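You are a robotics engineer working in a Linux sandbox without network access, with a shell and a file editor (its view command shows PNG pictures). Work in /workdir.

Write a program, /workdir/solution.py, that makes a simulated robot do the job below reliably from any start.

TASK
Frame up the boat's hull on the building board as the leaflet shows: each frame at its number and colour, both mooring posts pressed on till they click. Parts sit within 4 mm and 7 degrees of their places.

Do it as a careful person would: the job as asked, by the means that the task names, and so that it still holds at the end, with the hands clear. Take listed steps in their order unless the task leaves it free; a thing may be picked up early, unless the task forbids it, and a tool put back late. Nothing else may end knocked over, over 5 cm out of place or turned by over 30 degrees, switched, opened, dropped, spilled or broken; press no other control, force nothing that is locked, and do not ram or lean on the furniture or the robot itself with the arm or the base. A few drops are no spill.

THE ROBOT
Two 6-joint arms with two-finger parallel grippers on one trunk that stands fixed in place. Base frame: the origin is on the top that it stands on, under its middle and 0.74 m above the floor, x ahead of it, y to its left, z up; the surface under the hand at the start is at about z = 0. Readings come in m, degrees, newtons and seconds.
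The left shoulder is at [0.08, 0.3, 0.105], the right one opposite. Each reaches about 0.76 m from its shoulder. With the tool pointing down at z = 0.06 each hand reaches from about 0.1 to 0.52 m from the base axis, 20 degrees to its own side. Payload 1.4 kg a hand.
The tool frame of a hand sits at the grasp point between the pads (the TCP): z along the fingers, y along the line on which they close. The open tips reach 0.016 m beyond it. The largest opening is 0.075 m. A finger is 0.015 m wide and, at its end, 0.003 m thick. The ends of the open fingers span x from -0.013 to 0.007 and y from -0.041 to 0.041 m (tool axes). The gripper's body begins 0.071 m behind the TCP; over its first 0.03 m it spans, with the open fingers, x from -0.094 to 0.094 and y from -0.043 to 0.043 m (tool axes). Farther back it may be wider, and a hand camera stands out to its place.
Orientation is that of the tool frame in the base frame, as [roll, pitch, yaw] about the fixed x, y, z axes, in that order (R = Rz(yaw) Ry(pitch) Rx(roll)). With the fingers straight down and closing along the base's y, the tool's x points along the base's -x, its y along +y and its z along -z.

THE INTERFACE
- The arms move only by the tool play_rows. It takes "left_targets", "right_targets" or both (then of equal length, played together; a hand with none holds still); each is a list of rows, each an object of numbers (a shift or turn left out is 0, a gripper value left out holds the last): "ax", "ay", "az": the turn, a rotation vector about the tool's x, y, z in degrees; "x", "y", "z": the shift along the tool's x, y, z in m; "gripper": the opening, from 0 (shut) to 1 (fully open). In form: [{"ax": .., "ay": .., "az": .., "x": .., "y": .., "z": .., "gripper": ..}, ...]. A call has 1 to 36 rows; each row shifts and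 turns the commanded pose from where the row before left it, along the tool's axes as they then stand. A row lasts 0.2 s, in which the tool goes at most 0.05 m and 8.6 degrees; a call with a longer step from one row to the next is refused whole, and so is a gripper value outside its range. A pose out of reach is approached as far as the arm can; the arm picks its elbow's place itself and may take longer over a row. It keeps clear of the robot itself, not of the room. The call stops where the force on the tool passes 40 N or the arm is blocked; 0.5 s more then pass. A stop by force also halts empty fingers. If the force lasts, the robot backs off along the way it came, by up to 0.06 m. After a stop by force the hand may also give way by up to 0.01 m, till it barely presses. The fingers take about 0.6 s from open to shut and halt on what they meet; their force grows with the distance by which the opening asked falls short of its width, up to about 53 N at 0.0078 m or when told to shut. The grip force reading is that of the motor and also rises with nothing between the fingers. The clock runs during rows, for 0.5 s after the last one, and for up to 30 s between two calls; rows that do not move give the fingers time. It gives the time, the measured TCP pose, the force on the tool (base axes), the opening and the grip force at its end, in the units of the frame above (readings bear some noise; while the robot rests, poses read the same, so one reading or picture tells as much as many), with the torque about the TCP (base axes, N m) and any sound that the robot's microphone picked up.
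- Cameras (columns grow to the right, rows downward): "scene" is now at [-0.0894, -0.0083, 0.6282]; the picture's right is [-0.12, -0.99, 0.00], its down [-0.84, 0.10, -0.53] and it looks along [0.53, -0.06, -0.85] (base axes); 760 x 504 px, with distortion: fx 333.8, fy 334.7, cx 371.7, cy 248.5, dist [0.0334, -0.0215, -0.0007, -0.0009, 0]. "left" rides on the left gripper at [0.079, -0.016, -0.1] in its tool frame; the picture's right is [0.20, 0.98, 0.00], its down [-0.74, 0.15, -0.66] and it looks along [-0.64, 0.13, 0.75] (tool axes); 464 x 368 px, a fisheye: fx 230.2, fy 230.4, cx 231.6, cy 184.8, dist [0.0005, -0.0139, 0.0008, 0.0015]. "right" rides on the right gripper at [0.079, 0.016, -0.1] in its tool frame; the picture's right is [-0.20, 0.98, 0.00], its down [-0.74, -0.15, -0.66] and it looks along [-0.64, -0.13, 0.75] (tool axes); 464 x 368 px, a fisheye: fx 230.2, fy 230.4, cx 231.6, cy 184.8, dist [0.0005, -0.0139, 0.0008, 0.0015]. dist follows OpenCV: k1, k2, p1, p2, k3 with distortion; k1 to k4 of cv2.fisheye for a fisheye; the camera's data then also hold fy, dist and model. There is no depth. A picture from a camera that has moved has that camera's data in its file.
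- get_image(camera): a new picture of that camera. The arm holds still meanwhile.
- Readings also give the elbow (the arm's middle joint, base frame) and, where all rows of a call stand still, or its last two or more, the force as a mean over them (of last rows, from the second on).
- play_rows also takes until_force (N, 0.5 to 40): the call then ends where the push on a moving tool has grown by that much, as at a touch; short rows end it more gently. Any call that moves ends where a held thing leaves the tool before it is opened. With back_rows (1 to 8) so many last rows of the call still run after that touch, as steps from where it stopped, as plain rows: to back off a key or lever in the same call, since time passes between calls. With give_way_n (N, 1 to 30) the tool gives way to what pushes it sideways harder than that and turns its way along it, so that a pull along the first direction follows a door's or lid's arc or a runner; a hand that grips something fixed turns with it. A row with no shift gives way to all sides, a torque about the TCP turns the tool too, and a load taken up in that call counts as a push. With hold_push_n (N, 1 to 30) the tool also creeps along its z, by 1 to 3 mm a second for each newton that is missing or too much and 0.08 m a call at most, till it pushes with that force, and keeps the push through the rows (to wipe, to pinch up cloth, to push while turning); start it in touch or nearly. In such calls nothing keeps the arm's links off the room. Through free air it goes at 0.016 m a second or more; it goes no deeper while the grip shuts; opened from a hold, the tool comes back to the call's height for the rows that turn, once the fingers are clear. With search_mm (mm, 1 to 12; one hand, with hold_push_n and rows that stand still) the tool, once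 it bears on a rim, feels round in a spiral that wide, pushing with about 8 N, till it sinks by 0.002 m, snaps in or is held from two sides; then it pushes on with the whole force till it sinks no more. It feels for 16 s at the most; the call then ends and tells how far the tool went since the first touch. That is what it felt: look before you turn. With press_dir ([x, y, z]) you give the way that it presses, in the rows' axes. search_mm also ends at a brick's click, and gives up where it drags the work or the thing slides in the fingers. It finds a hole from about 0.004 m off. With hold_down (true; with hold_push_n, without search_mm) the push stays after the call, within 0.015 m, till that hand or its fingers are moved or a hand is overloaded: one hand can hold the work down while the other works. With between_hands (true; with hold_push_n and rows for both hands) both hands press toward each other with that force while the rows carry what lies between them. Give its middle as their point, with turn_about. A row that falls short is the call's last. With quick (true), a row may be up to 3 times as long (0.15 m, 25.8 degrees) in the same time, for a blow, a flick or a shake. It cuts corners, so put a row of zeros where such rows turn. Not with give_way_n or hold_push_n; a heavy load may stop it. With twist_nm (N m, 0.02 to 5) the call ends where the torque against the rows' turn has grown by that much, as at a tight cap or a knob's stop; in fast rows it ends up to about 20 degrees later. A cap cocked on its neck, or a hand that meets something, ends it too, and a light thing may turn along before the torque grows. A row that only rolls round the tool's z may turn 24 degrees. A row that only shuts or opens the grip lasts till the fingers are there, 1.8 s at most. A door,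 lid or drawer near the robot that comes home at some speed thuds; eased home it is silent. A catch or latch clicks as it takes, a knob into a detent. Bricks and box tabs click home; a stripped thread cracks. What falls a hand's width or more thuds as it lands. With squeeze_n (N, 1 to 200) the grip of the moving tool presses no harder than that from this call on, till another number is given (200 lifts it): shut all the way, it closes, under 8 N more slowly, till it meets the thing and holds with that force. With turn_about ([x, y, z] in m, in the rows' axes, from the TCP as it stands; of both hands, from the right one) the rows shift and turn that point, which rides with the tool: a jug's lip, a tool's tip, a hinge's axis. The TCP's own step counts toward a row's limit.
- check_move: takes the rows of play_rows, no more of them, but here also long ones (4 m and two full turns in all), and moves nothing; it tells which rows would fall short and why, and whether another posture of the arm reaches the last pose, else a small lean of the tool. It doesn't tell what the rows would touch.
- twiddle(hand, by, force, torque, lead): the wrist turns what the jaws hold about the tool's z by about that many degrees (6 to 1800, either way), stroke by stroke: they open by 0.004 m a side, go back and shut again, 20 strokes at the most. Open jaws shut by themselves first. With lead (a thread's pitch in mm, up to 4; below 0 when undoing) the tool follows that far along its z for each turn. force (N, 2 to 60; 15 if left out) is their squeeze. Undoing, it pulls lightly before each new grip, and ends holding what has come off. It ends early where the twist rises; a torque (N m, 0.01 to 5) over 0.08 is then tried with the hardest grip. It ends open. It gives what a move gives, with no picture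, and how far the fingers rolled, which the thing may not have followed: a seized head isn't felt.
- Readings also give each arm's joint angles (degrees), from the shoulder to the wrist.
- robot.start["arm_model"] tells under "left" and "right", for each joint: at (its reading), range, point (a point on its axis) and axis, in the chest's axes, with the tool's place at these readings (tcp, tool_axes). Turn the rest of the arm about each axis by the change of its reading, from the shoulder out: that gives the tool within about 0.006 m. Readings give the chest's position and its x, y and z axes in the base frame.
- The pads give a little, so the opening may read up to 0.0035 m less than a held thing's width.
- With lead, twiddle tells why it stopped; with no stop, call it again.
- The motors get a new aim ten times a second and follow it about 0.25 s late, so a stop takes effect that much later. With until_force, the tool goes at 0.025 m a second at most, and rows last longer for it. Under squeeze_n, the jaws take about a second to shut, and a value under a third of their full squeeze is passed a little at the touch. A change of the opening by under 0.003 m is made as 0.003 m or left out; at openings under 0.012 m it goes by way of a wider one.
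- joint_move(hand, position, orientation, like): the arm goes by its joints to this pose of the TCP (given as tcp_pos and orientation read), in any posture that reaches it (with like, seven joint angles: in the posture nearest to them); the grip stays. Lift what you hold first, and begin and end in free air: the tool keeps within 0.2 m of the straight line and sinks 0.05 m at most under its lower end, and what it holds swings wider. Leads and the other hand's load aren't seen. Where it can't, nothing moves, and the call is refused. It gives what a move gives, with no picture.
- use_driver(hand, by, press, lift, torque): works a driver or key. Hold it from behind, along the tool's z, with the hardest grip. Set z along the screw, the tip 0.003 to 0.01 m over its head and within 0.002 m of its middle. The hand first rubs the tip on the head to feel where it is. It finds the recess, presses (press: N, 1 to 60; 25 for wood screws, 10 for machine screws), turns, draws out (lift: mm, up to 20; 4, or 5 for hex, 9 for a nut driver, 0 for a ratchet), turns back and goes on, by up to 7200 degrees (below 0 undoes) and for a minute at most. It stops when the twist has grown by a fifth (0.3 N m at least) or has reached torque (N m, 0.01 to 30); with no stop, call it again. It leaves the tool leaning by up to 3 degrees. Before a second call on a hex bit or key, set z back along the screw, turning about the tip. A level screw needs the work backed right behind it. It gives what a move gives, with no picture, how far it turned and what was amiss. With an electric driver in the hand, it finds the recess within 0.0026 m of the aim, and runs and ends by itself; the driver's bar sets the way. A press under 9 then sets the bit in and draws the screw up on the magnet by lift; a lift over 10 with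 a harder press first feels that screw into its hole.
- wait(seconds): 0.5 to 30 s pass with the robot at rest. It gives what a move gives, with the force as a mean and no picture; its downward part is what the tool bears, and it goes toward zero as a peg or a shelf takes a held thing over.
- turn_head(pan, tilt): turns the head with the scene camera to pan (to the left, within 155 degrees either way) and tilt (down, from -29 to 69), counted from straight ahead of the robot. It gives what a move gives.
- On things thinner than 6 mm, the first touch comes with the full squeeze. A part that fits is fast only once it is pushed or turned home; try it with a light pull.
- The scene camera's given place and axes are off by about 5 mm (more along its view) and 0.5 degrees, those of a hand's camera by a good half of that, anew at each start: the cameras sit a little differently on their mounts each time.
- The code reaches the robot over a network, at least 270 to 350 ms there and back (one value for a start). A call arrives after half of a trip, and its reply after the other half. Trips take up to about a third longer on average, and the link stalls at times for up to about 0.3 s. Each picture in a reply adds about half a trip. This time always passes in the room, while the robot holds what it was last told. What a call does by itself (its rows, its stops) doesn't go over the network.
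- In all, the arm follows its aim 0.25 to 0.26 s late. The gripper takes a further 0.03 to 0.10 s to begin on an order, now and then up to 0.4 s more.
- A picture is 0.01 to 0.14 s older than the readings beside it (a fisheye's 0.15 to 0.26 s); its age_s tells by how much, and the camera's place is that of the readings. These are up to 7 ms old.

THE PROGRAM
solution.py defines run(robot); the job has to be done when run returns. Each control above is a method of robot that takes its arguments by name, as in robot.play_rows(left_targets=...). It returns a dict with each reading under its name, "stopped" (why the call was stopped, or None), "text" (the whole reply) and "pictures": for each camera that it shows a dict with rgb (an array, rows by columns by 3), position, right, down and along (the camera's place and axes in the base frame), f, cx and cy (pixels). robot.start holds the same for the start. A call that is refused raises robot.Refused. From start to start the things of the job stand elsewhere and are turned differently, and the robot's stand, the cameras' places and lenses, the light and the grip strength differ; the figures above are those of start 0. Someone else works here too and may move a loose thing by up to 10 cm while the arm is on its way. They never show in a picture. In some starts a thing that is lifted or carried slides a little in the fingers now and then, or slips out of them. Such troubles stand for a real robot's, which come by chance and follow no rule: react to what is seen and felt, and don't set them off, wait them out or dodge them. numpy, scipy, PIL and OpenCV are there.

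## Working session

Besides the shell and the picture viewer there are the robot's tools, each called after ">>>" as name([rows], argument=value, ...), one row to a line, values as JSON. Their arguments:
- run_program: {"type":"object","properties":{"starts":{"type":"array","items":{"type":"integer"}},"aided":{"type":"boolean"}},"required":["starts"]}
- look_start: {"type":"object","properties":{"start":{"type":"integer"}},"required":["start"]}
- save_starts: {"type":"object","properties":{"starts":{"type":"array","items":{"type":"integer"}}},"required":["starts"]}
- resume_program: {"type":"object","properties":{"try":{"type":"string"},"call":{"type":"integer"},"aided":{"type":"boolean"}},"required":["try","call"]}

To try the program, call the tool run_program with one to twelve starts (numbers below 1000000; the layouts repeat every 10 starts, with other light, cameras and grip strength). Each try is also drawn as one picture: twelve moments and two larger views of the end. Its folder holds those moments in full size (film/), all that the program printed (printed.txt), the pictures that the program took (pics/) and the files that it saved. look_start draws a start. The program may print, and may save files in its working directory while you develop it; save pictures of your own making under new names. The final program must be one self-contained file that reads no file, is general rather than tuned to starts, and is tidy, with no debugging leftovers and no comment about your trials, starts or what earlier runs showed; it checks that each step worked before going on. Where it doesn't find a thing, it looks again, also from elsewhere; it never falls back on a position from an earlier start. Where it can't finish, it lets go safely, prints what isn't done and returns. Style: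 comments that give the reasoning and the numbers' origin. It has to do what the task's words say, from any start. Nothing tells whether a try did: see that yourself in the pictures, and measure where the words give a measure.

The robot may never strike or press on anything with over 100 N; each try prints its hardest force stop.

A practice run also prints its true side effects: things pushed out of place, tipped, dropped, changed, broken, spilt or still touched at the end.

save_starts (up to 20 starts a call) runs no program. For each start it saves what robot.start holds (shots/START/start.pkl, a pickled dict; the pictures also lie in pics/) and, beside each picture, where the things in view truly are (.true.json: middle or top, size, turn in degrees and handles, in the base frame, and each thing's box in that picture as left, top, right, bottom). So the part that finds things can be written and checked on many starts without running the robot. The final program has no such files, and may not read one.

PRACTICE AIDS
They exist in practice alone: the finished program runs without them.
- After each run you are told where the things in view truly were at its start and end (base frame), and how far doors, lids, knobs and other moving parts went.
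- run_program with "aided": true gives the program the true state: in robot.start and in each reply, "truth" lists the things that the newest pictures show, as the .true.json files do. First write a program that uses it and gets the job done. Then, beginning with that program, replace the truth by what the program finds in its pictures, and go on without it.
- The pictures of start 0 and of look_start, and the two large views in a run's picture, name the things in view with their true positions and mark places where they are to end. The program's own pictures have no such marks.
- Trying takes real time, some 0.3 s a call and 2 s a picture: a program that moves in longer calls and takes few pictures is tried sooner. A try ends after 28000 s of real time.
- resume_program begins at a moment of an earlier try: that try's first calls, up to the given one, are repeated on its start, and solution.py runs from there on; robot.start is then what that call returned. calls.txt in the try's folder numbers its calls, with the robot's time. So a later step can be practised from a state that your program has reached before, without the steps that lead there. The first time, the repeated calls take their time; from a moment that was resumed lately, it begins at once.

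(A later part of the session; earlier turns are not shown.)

```bash
cd /workdir && ls && wc -l src/*.py dev/harness.py && cat mk.sh && cat dev/harness.py
```

```text
dev
lg.sh
mk.sh
pics
runs
shots
solution.py
src
start0
tmp
   67 src/a_base.py
  126 src/b_shape.py
  284 src/c_vision.py
   86 src/d_parts.py
   54 src/e_kin.py
  125 src/f_find.py
  240 src/g_arm.py
  169 src/h_plan.py
  347 src/i_job.py
   76 dev/harness.py
 1574 total
#!/bin/bash
cd /workdir; (echo "import os; os.environ['OPENBLAS_NUM_THREADS']='1'"; for f in src/*.py; do cat $f; done; cat dev/harness.py "$@") > solution.py; python3 -c "import solution"


# ================= development harness (not part of the final program)
import pickle, glob, os, sys, time, traceback, io
np.set_printoptions(precision=1, suppress=True, linewidth=220)
DEV = dict(calls=0, time=0.0, looks=0, tape=[], robot=None)
def fmt(a):
    if isinstance(a, tuple): return '(' + ','.join(fmt(b) for b in a) + ')'
    if isinstance(a, float): return f'{a:.2f}'
    if isinstance(a, np.ndarray) and a.ndim == 1 and a.dtype.kind == 'f': return '[' + ' '.join(f'{x:.1f}' if abs(a).max() > 1 else f'{x:.2f}' for x in a) + ']'
    return str(a)
def log(*a):
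    with open('log.txt', 'a') as f: f.write(f"{DEV['time']:.0f} #{DEV['calls']} L{DEV['looks']} " + ' '.join(fmt(b) for b in a) + '\n')
class Tap:
    def __init__(self, robot):
        DEV['robot'] = robot; self.start = robot.start; self.Refused = robot.Refused
    def __reduce__(self): return (str, ('tap',))
    def __getattr__(self, name):
        def call(**kw):
            r = getattr(DEV['robot'], name)(**kw); DEV['calls'] += 1; DEV['time'] = r.get('time') or DEV['time']
            with open('tape.pkl', 'ab') as f: pickle.dump((name, kw, dict(r)), f)
            extra = [l for l in r['text'].split('\n') if not l.startswith(('left_', 'right_', 'chest', 'head', 'time')) and 'joints allow' not in l and 'mean force' not in l and l.strip()] if name != 'get_image' else []
            if extra: log('  TEXT', extra)
            return r
        return call
class Pk(pickle.Pickler):
    def persistent_id(self, o):
        if isinstance(o, type) and globals().get(o.__name__) is o and o.__module__ == Job.__module__: return o.__name__
class Un(pickle.Unpickler):
    def persistent_load(self, n): return globals()[n]
def ckname(r): return 'ck_%.1f_%s.pkl' % (r['time'], '_'.join('%d' % round(x * 1e4) for x in list(r['left_tcp_pos']) + list(r['right_tcp_pos'])))
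def checkpoint(job):
    r = DEV['robot'].play_rows(left_targets=[{}]); DEV['calls'] += 1
    with open('tape.pkl', 'ab') as f: pickle.dump(('checkpoint', {}, dict(r)), f)
    for a in job.arms: a.reply = {k: v for k, v in a.reply.items() if k != 'pictures'}
    with open(ckname(r), 'wb') as f: Pk(f).dump((job, DEV['calls'], DEV['looks']))
    log('CHECKPOINT call', DEV['calls'], 'cpu', time.process_time())
_fit = fit
def fit(views, targets, bodies, free, reach=None, tries=3):
    DEV['depth'] = DEV.get('depth', 0) + 1
    try: res = _fit(views, targets, bodies, free, reach, tries)
    finally: DEV['depth'] -= 1
    if views[0].fisheye and not DEV['depth']:
        DEV['looks'] += 1; sc = 2; e = res.sets[0]; moved = e.linearise([])[0]
        im = cv2.resize((255 * (views[0].rgb[..., ::-1] / 255) ** 0.75).astype(np.uint8), None, fx=sc, fy=sc, interpolation=cv2.INTER_CUBIC)
        for p, q in zip(e.pixel + moved[:, None] * e.normal, res.agreed):
            cv2.circle(im, tuple(np.round(((p + 0.5) * sc - 0.5) * 16).astype(int)), 14, (0, 255, 0) if q > 0.15 else (0, 0, 255), -1, cv2.LINE_AA, 4)
        cv2.putText(im, 'L%d' % DEV['looks'], (5, 25), 0, 0.8, (0, 255, 255), 2)
        os.makedirs('L', exist_ok=True); cv2.imwrite('L/%d.jpg' % DEV['looks'], im, [cv2.IMWRITE_JPEG_QUALITY, 85])
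    return res
def run(robot):
    cv2.setNumThreads(1)
    tap = Tap(robot)
    with open('tape.pkl', 'ab') as f: pickle.dump(('start', {}, dict(robot.start)), f)
    if robot.start['time'] > 1:
        job, DEV['calls'], DEV['looks'] = Un(open(glob.glob('/workdir/runs/*/' + ckname(robot.start))[0], 'rb')).load()
        job.robot = tap
        for a in job.arms: a.robot = tap
        if 'refresh' in globals(): refresh(job)
    else: job = Job(tap)
    try: job.build()
    except Exception as e:
        log('CRASH', traceback.format_exc()); print('CRASH', repr(e))
def refresh(job):
    new = Job(job.robot)
    for k, v in vars(new).items():
        if not hasattr(job, k): setattr(job, k, v)
    for a, b in zip(job.arms, new.arms):
        for k, v in vars(b).items():
            if not hasattr(a, k): setattr(a, k, v)
    for s in job.slots: s.tilt = 0
    for p, q in zip(job.parts, new.parts):
        for k, v in vars(q).items():
            if not hasattr(p, k) or k in ('shape', 'grips', 'rescue', 'paint'): setattr(p, k, v)
        p.home.gates, p.home.tilt, p.home.rise, p.home.local = q.home.gates, q.home.tilt, q.home.rise, q.home.local
        if p.seat and not hasattr(p.seat, 'tilt'): p.seat.tilt = 0
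```

```bash
cd /workdir && cat src/i_job.py
```

```text
# ---------------------------------------------------------------- the job

class Mishap(Exception):
    """A step did not work out; the part has to be found and tried again."""


# Where to try, in units of the play, when a part catches although it seems to be lined up.
ASIDES = 1.3 * np.array([(0, 0), (0, 1), (0, -1), (1, 0), (-1, 0), (1, 1), (-1, -1), (1, -1), (-1, 1), (0, 2), (0, -2), (2, 0), (-2, 0)])


class Job:
    def __init__(self, robot):
        self.robot, self.room = robot, Room()
        self.arms = [Arm(robot, side) for side in ("left", "right")]
        self.board = Node(np.eye(4), shape=board_shape())
        self.stand = Node(np.eye(4), shape=stand_shape())
        self.racks = [Node(np.eye(4), shape=rack_shape()) for _ in range(2)]
        self.slots = [Seat(rack, pose(k * RACK_PITCH, 0, 10), 66) for rack in self.racks for k in range(4)]
        self.parts, self.last, self.mishaps = make_parts(self.board), None, 0
        self.steps = [self.parts[first:last] for first, last in ((0, 1), (1, 9), (9, 12), (12, 14), (14, 16), (16, 18))]
        (self.keel,), self.frames, self.beds, self.stringers, _, self.posts = self.steps

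    # ---- getting about

    def park(self, arm, posture=PARKED):
        """Fold the arm and swing it aside; only there does it stretch out, if at all."""
        parked, posture = (joints * [arm.sign, 1, 1, 1, 1, 1] for joints in (PARKED, posture))
        path = []
        if arm.aim[0] * arm.sign < PARKED[0] - 5:
            path = route(self.room, arm, np.append(np.clip(arm.aim[0], -50, 50), PARKED[1:]), arm.opening) + [parked]
        if path or np.abs(arm.aim - posture).max() > 3:
            arm.play(arm.paced(path + [posture], 48))

    def travel(self, arm, goal, opening=None):
        """Go by a safe way to a true tool pose."""
        for other in self.arms:
            if other is not arm:
                self.park(other)
        arm.fix, arm.fresh, arm.lag, arm.glides = np.eye(4), True, np.zeros(6), 0
        arm.note(arm.reply)
        joints = arm.joints_for(goal)
        if arm.aim[0] * arm.sign > PARKED[0] - 5:
            self.park(arm)
            arm.play(arm.paced([np.append(arm.sign * 50, PARKED[1:])], 48))
        path = route(self.room, arm, joints, max(arm.opening, opening or 0))
        if not arm.play(arm.paced(path, 32 if arm.held else 42, 1), opening):
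            raise Mishap(f"the {arm.side} arm was stopped on its way ({arm.reply['stopped']})")

    # ---- the overview

    def overview(self, pan=0):
        for arm in self.arms:
            self.park(arm, OUT_OF_SIGHT)
        self.robot.turn_head(pan=pan, tilt=52)
        picture = self.robot.get_image(camera="scene")["pictures"]["scene"]
        return Search(View(picture, Node(camera_pose(picture))))

    def survey(self):
        """Find the board, the stand and the racks with all that is in them."""
        search = self.overview()
        score = search.locate(self.board, [self.board], "white")
        search.claim([self.board])
        self.keel.rest_in(Seat(self.stand, pose(-8.5, 0, 8), 24), on_table(1.5, 0.3))
        for stringer, (x, y) in zip(self.stringers, ((2.9, -39), (-3.1, -79))):
            stringer.rest_in(Seat(self.stand, pose(x, y, 18), 15), on_table(2, 0.7))
        bodies = [self.stand, self.keel] + self.stringers
        scores = [score, search.locate(self.stand, bodies, "wood", count=4)]
        search.claim(bodies)
        blank = Shape(self.frames[1].shape.solids[:1])
        for rack in self.racks:
            bodies = [rack] + [Node(slot.local, None, rack, blank) for slot in self.slots[:4]]
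            scores.append(search.locate(rack, bodies, "wood", 180, 4))
            search.claim(bodies)
        # Which frame is in which slot shows in the coloured patch at its top.
        patch = np.stack(np.meshgrid([-1.0, 1], [-6, -2, 2, 6], [55, 59]), -1).reshape(-1, 3)
        seen = np.array([search.colour_at(apply(slot.world(), patch)) for slot in self.slots])
        misfit = seen - PAINT_LOG[[PAINT_INDEX[colour] for colour in COLOURS]][:, None]
        misfit = (hue_of(misfit) ** 2).sum(-1) + 0.5 * misfit.mean(-1) ** 2
        for frame, slot in zip(self.frames, linear_sum_assignment(misfit)[1]):
            frame.rest_in(self.slots[slot], [0.4, 1.5, 0.1, 0.5, 2, 0.5])
        self.room.bodies = [self.board, self.stand, *self.racks, self.keel, *self.frames, *self.stringers]
        log("survey", np.round(scores, 2), linear_sum_assignment(misfit)[1] , step_of(self.board.local))
        self.find_loose(Search(search.view))

    def find_loose(self, search):
        """Find the parts that lie on the bare table, and map what else is there."""
        loose = [part for part in self.parts if part.seat is None or part.seat.bearer is None]
        self.room.bodies = [body for body in self.room.bodies if body not in loose]
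        search.claim(self.room.bodies)
        for part in sorted(loose, key=lambda part: -np.ptp(part.shape.corners, axis=0).max()):
            part.parent = part.seat = None
            score = search.locate(part, [part], part.paint, part.period, 6)
            log("found", part.name, round(score, 2), step_of(part.local)[[0, 1, 5]])
            if score > 0.55:
                part.rest_in(Seat(None, part.local, 15), on_table(2, 3))
                search.claim([part])
                self.room.bodies.append(part)
        self.room.set_clutter(search.clutter())

    # ---- close looks

    def look(self, arm, targets, loose):
        """Fit the tool's pose and those of the `loose` nodes to a new picture of the hand's camera."""
        view = arm.picture()
        return fit([view], targets, self.room.bodies + arm.fingers, [arm.tool] + loose)

    def boat(self):
        return [body for body in self.room.bodies if self.board in body.chain()]

    def calibrate(self, arm):
        """Learn where the camera sits from the fingers, and the joints' offsets from the board."""
        for k, (x, heading, pitch) in enumerate(((-40, 0, 35), (-110, 25, 25), (0, -55, 30))):
            tool = self.board.world() @ pose(arm.sign * x, -25, 110 - 10 * k, az=90) @ pointing(arm.sign * heading, pitch)
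            tool = max((shifted(tool, [-back, 0, 0]) for back in range(0, 90, 10)),
                       key=lambda tool: min(leeway(arm.joints_for(tool)), 8))
            self.travel(arm, tool, (75, 45, 20)[k])
            view = arm.picture()
            bodies = self.room.bodies + arm.shells
            if k == 0:
                fit([view], arm.shells, bodies, [arm.camera])
            result = fit([view], [self.board], self.room.bodies + arm.fingers, [arm.tool], tries=8)
            result = fit([view], [self.board] + arm.shells, bodies, [arm.tool, arm.camera], 5)
            log("calibrate", arm.side, result.support(self.board), result.support(*arm.shells))
            if result.support(self.board)[0] > 0.6:
                arm.learn(result)
                arm.camera.expect(arm.camera.local, result.spread(arm.camera) + np.diag([0.1] * 3 + [0.001] * 3))
            log("   ", arm.error, step_of(inv(arm.mount) @ arm.camera.local))

    def sight(self, arm, part, first):
        """Measure a part that is not in the hand."""
        root = part.chain()[-1]
        family = [body for body in self.room.bodies if root in body.chain()]
        if root is not self.board:
            root.expect(root.local, on_table(6, 2.5 if root is not part else 6) if first else on_table(1, 1))
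        free = list(dict.fromkeys(node for node in (arm.tool, root, part) if node is not self.board))
        view, trials = arm.picture(), []
        starts = [node.local for node in free]
        for yaw in (0, 90) if first and part in self.beds and part is root else (0,):  # a bed is all but square
            for node, start in zip(free, starts):
                node.local = start
            part.expect(part.local @ pose(az=yaw)) if yaw else None
            result = fit([view], family, self.room.bodies + arm.fingers, free)
            trials.append((merit(result.sets, free) / max(len(result.which), 1), result, [node.local for node in free]))
            log("      sight", part.name, trials[-1][0], result.support(part), result.support(*family), step_of(inv(root.prior) @ root.local), step_of(inv(part.prior) @ part.local))
        _, result, poses = max(trials, key=lambda trial: trial[0])
        for node, found in zip(free, poses):
            node.local = found
        share, count = result.support(part)
        if share < 0.5 or count < 12:
            raise Mishap(f"the {part.name} is not where it was seen")
        arm.learn(result)

    def watch(self, arm, first=False):
        """Measure the held part and, near it, the boat."""
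        part = arm.held
        loose = [arm.palm] + [other for other in [self.keel] + self.frames * (part not in self.frames) if other.done]
        result = self.look(arm, self.boat() + [part], loose)
        log("      watch", result.support(part), result.support(*self.boat()), "tool", step_of(inv(arm.tool.prior) @ arm.tool.local), "palm", step_of(arm.palm.local))
        arm.learn(result)
        if first:  # lower down, the boat may hide the part
            arm.palm.expect(arm.palm.local)

    # ---- handling

    def take(self, arm, part, grip):
        hold, width = part.grips.poses[grip], part.grips.widths[grip]
        self.travel(arm, pose(z=LOOK_HEIGHT) @ part.world() @ hold, width + 2 * OPEN_GAP)
        expected = part.world()
        self.sight(arm, part, True)
        if norm(turn_of(inv(expected) @ part.world())) > 30:
            return False
        near = np.abs(part.shape.points - apply(hold, [0, 0, 10]))[:, :2].max(1) < 20
        above = part.shape.points[near, 2].max() - apply(hold, [0, 0, 16])[2] + 8
        for _ in range(3):
            arm.glide(pose(z=above) @ part.world() @ hold)
            self.sight(arm, part, False)
            off = apply(inv(part.world()) @ arm.tool.world(), [0, 0, 10]) - apply(hold, [0, 0, 10]) - UP * above
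            log("  over", off)
            if norm(off) < 1.5:
                break
        if not arm.play(arm.line(part.world() @ hold, 6), until_force=18):
            raise Mishap(f"the fingers met something on the way to the {part.name}")
        off = step_of(inv(part.world() @ hold) @ arm.tool.world())
        arm.grip(0)
        log("closed", arm.opening, "off", off)
        # The pads centre the part and square it up; the rest stays as it was seen.
        arm.palm.expect(np.eye(4), [1.2, 0.4, 1.2, 0.8, 1.5, 0.6])
        part.parent, arm.held = arm.palm, part
        part.expect(inv(hold @ pose(off[0], 0, off[2], 0, off[4], 0)))
        rise, part.seat = part.seat.rise, None
        if not arm.play(arm.line(pose(z=rise) @ arm.tool.world(), 10)):
            raise Mishap(f"the {part.name} did not come free")
        return True

    def line_up(self, arm, part, seat, at, place, play, stroke):
        """Bring the part to hover at `place`; `at` is where the command now puts it.

        A stroke up and down frees the joints, and they then follow a correction to about 0.4 mm."""
        for _ in range(4):
            seen = part.error(seat)[:3]
            if (np.abs(seen - place)[:2] < 0.7 * play)[play > 0].all() and -1.3 < (seen - place)[2] < 3:
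                break
            heights = np.array([0.6, 1, 1, 0.7, 0.45, 0.25, 0.1, 0, 0]) * stroke
            arm.shift((place - at + np.outer(heights, UP)) @ seat.world()[:3, :3].T)
            self.watch(arm)
            at = place + (part.error(seat)[:3] - place).clip(-4, 4) * [0.8, 0.8, 0.6] * np.append(play > 0, True)
            log("  peck", part.error(seat) - np.append(place, [0, 0, 0]))
        return at

    def lower(self, arm, part, seat):
        """Take the part down through its gates; where it catches, lift it and try a little aside."""
        at, catches, index = part.error(seat)[:3], [0] * len(seat.gates), 0
        while index < len(seat.gates):
            gate = seat.gates[index]
            asides = list(dict.fromkeys(map(tuple, ASIDES * gate.play)))
            if catches[index] > len(asides) or self.askew(part, seat) > 2:
                return False
            place = gate.place + np.append(asides[max(catches[index] - 1, 0)], 2 + np.ptp(gate.ends) / 200)
            if catches[index] or not index:
                stroke = min(seat.gates[index - 1].height - 4 - place[2], 10) if index else 10
                at = self.line_up(arm, part, seat, at, place, gate.play, stroke)
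            count = max(int(norm(at - place) / 3.5), 1)
            way = np.vstack([np.linspace(at, place, count + 1)[1:], np.linspace(place, np.append(place[:2], gate.height - 5), 5)[1:]])
            arm.shift((way - at) @ seat.world()[:3, :3].T)
            at = way[-1]
            log("  gate", gate.height, part.error(seat))
            if gate.level(part.error(seat)) > gate.height - 3 or gate.ends.any():
                self.watch(arm)
            if gate.level(part.error(seat)) < gate.height - 1.8:
                index += 1
            else:
                log("  STUCK", part.error(seat))
                index = np.argmin([abs(other.height - other.level(part.error(seat))) for other in seat.gates[:index + 1]])
                catches[index] += 1
        way = np.linspace(at, at * [1, 1, 0] - 4 * UP, 3 + int(abs(at[2]) / 3))[1:]
        arm.shift((way - at) @ seat.world()[:3, :3].T)
        return True

    @staticmethod
    def askew(part, seat):
        """How far the part is turned from the way it should go in; 1 is just tolerable."""
        turned = part.error(seat)[3:] - [0, seat.tilt, 0]
        swing = np.abs(np.cross(turned * DEG, part.shape.corners)).max(0)
        return max(*(swing / [1.2, 1.2, 2.2]), norm(turned) / 1.5)

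    def click(self, arm, part):
        """Press a post down till it clicks."""
        change, give = arm.springs(part.world()[:3, 3])
        start = arm.aim
        for push in range(3, 22, 3):
            arm.play([start - change @ UP * (push - 1.5), start - change @ UP * push])
            log("  press", push, part.error(part.home), arm.reply[arm.side + "_force"])
            if "click" in arm.reply["text"]:
                break
        arm.play(arm.paced([start], 6))

    def put(self, arm, part, seat, way):
        def tool(offset):
            """The tool pose that holds the part so far from its place."""
            return seat.world() @ pose(*offset, ay=seat.tilt) @ way @ inv(part.world()) @ arm.tool.world()

        if seat.gates:
            hover = seat.gates[0].place + (4 + np.ptp(seat.gates[0].ends) / 200) * UP
            self.travel(arm, tool(np.append(hover[:2], seat.rise)))
            self.watch(arm, True)
            for attempt in range(3):
                for _ in range(5):
                    arm.glide(tool(hover))
                    self.watch(arm)
                    log("  hover", part.error(seat) - np.append(hover, [0, 0, 0]))
                    if norm(part.error(seat)[:2] - hover[:2]) < 3 and self.askew(part, seat) < 1:
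                        break
                if self.lower(arm, part, seat):
                    break
                arm.shift(np.outer(np.arange(4, hover[2] + 16 - part.error(seat)[2], 4), UP))
                self.watch(arm, True)
            else:
                raise Mishap(f"the {part.name} does not go in")
            if part in self.posts:
                self.click(arm, part)
            self.watch(arm)
            log("  down", part.error(seat))
        else:
            self.travel(arm, tool(seat.rise * UP))
            arm.play(arm.line(tool(-6 * UP), 4))
        arm.shift([2 * UP, 4 * UP])
        arm.grip(arm.opening + 2 * RELEASE_GAP + 3)
        part.rest_in(seat, [0.7, 1, 3, 1.5, 1.5, 1] if seat.gates else on_table(2, 3))
        part.expect(seat.local @ way)
        arm.held = None
        arm.play(arm.line(pose(z=35) @ arm.tool.world(), 12, 1))
        if part in self.beds and seat.gates:  # the frames hide a bed from where the hand now is
            self.travel(arm, self.viewpoint(arm, seat.world()[:3, 3]))
        self.sight(arm, part, False)
        log("RESULT", part.name, part.error(seat))
        if seat.gates:
            part.expect(seat.local @ way, [0.4, 0.4, 0.2, 0.5, 0.1, 0.15] if part is self.keel else [0.3, 0.2, 0.2, 0.3, 0.6, 1.5])
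        part.done = seat is part.home

    def viewpoint(self, arm, place):
        """A tool pose that looks at a place on the boat from the robot's side."""
        tool = pose(*place + 60 * UP, az=yaw_of(self.board.world()) + 90) @ pose(-20) @ pointing(0, 30)
        return max((tool @ pose(back, 0, 0) for back in range(0, 90, 10)), key=lambda tool: min(leeway(arm.joints_for(tool)), 8))

    def stops(self, part):
        """Places where a part can be set down to be taken anew."""
        if part in self.frames:
            seats = [frame.home for frame in self.frames if frame is not part]
            return [seat for seat in seats if all(frame.seat is not seat for frame in self.frames)]
        places = np.stack(np.meshgrid(np.arange(180.0, 400, 15), np.arange(-150.0, 151, 15), [15]), -1).reshape(-1, 3)
        size = np.linalg.norm(part.shape.corners[:, :2], axis=1).max()
        rating = self.room.distance(places, np.full(len(places), size + 50), [part]) - size
        rating -= np.hypot(places[:, 0] - 300, places[:, 1]) / 10
        seats = []
        while rating.max() > 5 and len(seats) < 12:
            best = places[rating.argmax()]
            seats += [Seat(None, pose(*best[:2], az=yaw), 20) for yaw in range(0, part.period, 45)]
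            rating[np.linalg.norm(places - best, axis=1) < 50] = 0
        return seats

    def choose(self, parts):
        """The next move.  A part that is on its way goes on; otherwise the hardest goes first, while there is room."""
        moves = [(part, plan(self.room, self.arms, part, lambda: self.stops(part))) for part in parts if part.seat]
        return max((entry for entry in moves if entry[1]), key=lambda entry: entry[1][4] + 100 * (entry[0] is self.last), default=None)

    def build(self):
        if not self.room.bodies:
            self.survey()
            for arm in self.arms:
                self.calibrate(arm)
        for group in self.steps:
            while not all(part.done for part in group):
                checkpoint(self)
                if any(part.seat is None for part in group):
                    self.find_loose(self.overview())
                part, (arm, grip, seat, way, price) = self.choose([part for part in group if not part.done])
                self.last = part
                log("PLAN", part.name, arm.side, "home" if seat is part.home else "stop", round(np.arccos(-part.grips.poses[grip][2, 2]) / DEG), apply(part.grips.poses[grip], [0, 0, 10]), price)
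                try:
                    if self.take(arm, part, grip):
                        self.put(arm, part, seat, way)
                except Mishap as mishap:
                    log("MISHAP", mishap)
                    self.mishaps += 1
                    if arm.held or self.mishaps > 4 or part.seat is None or part.seat.bearer is not None:
                        raise
                    part.seat = None
```

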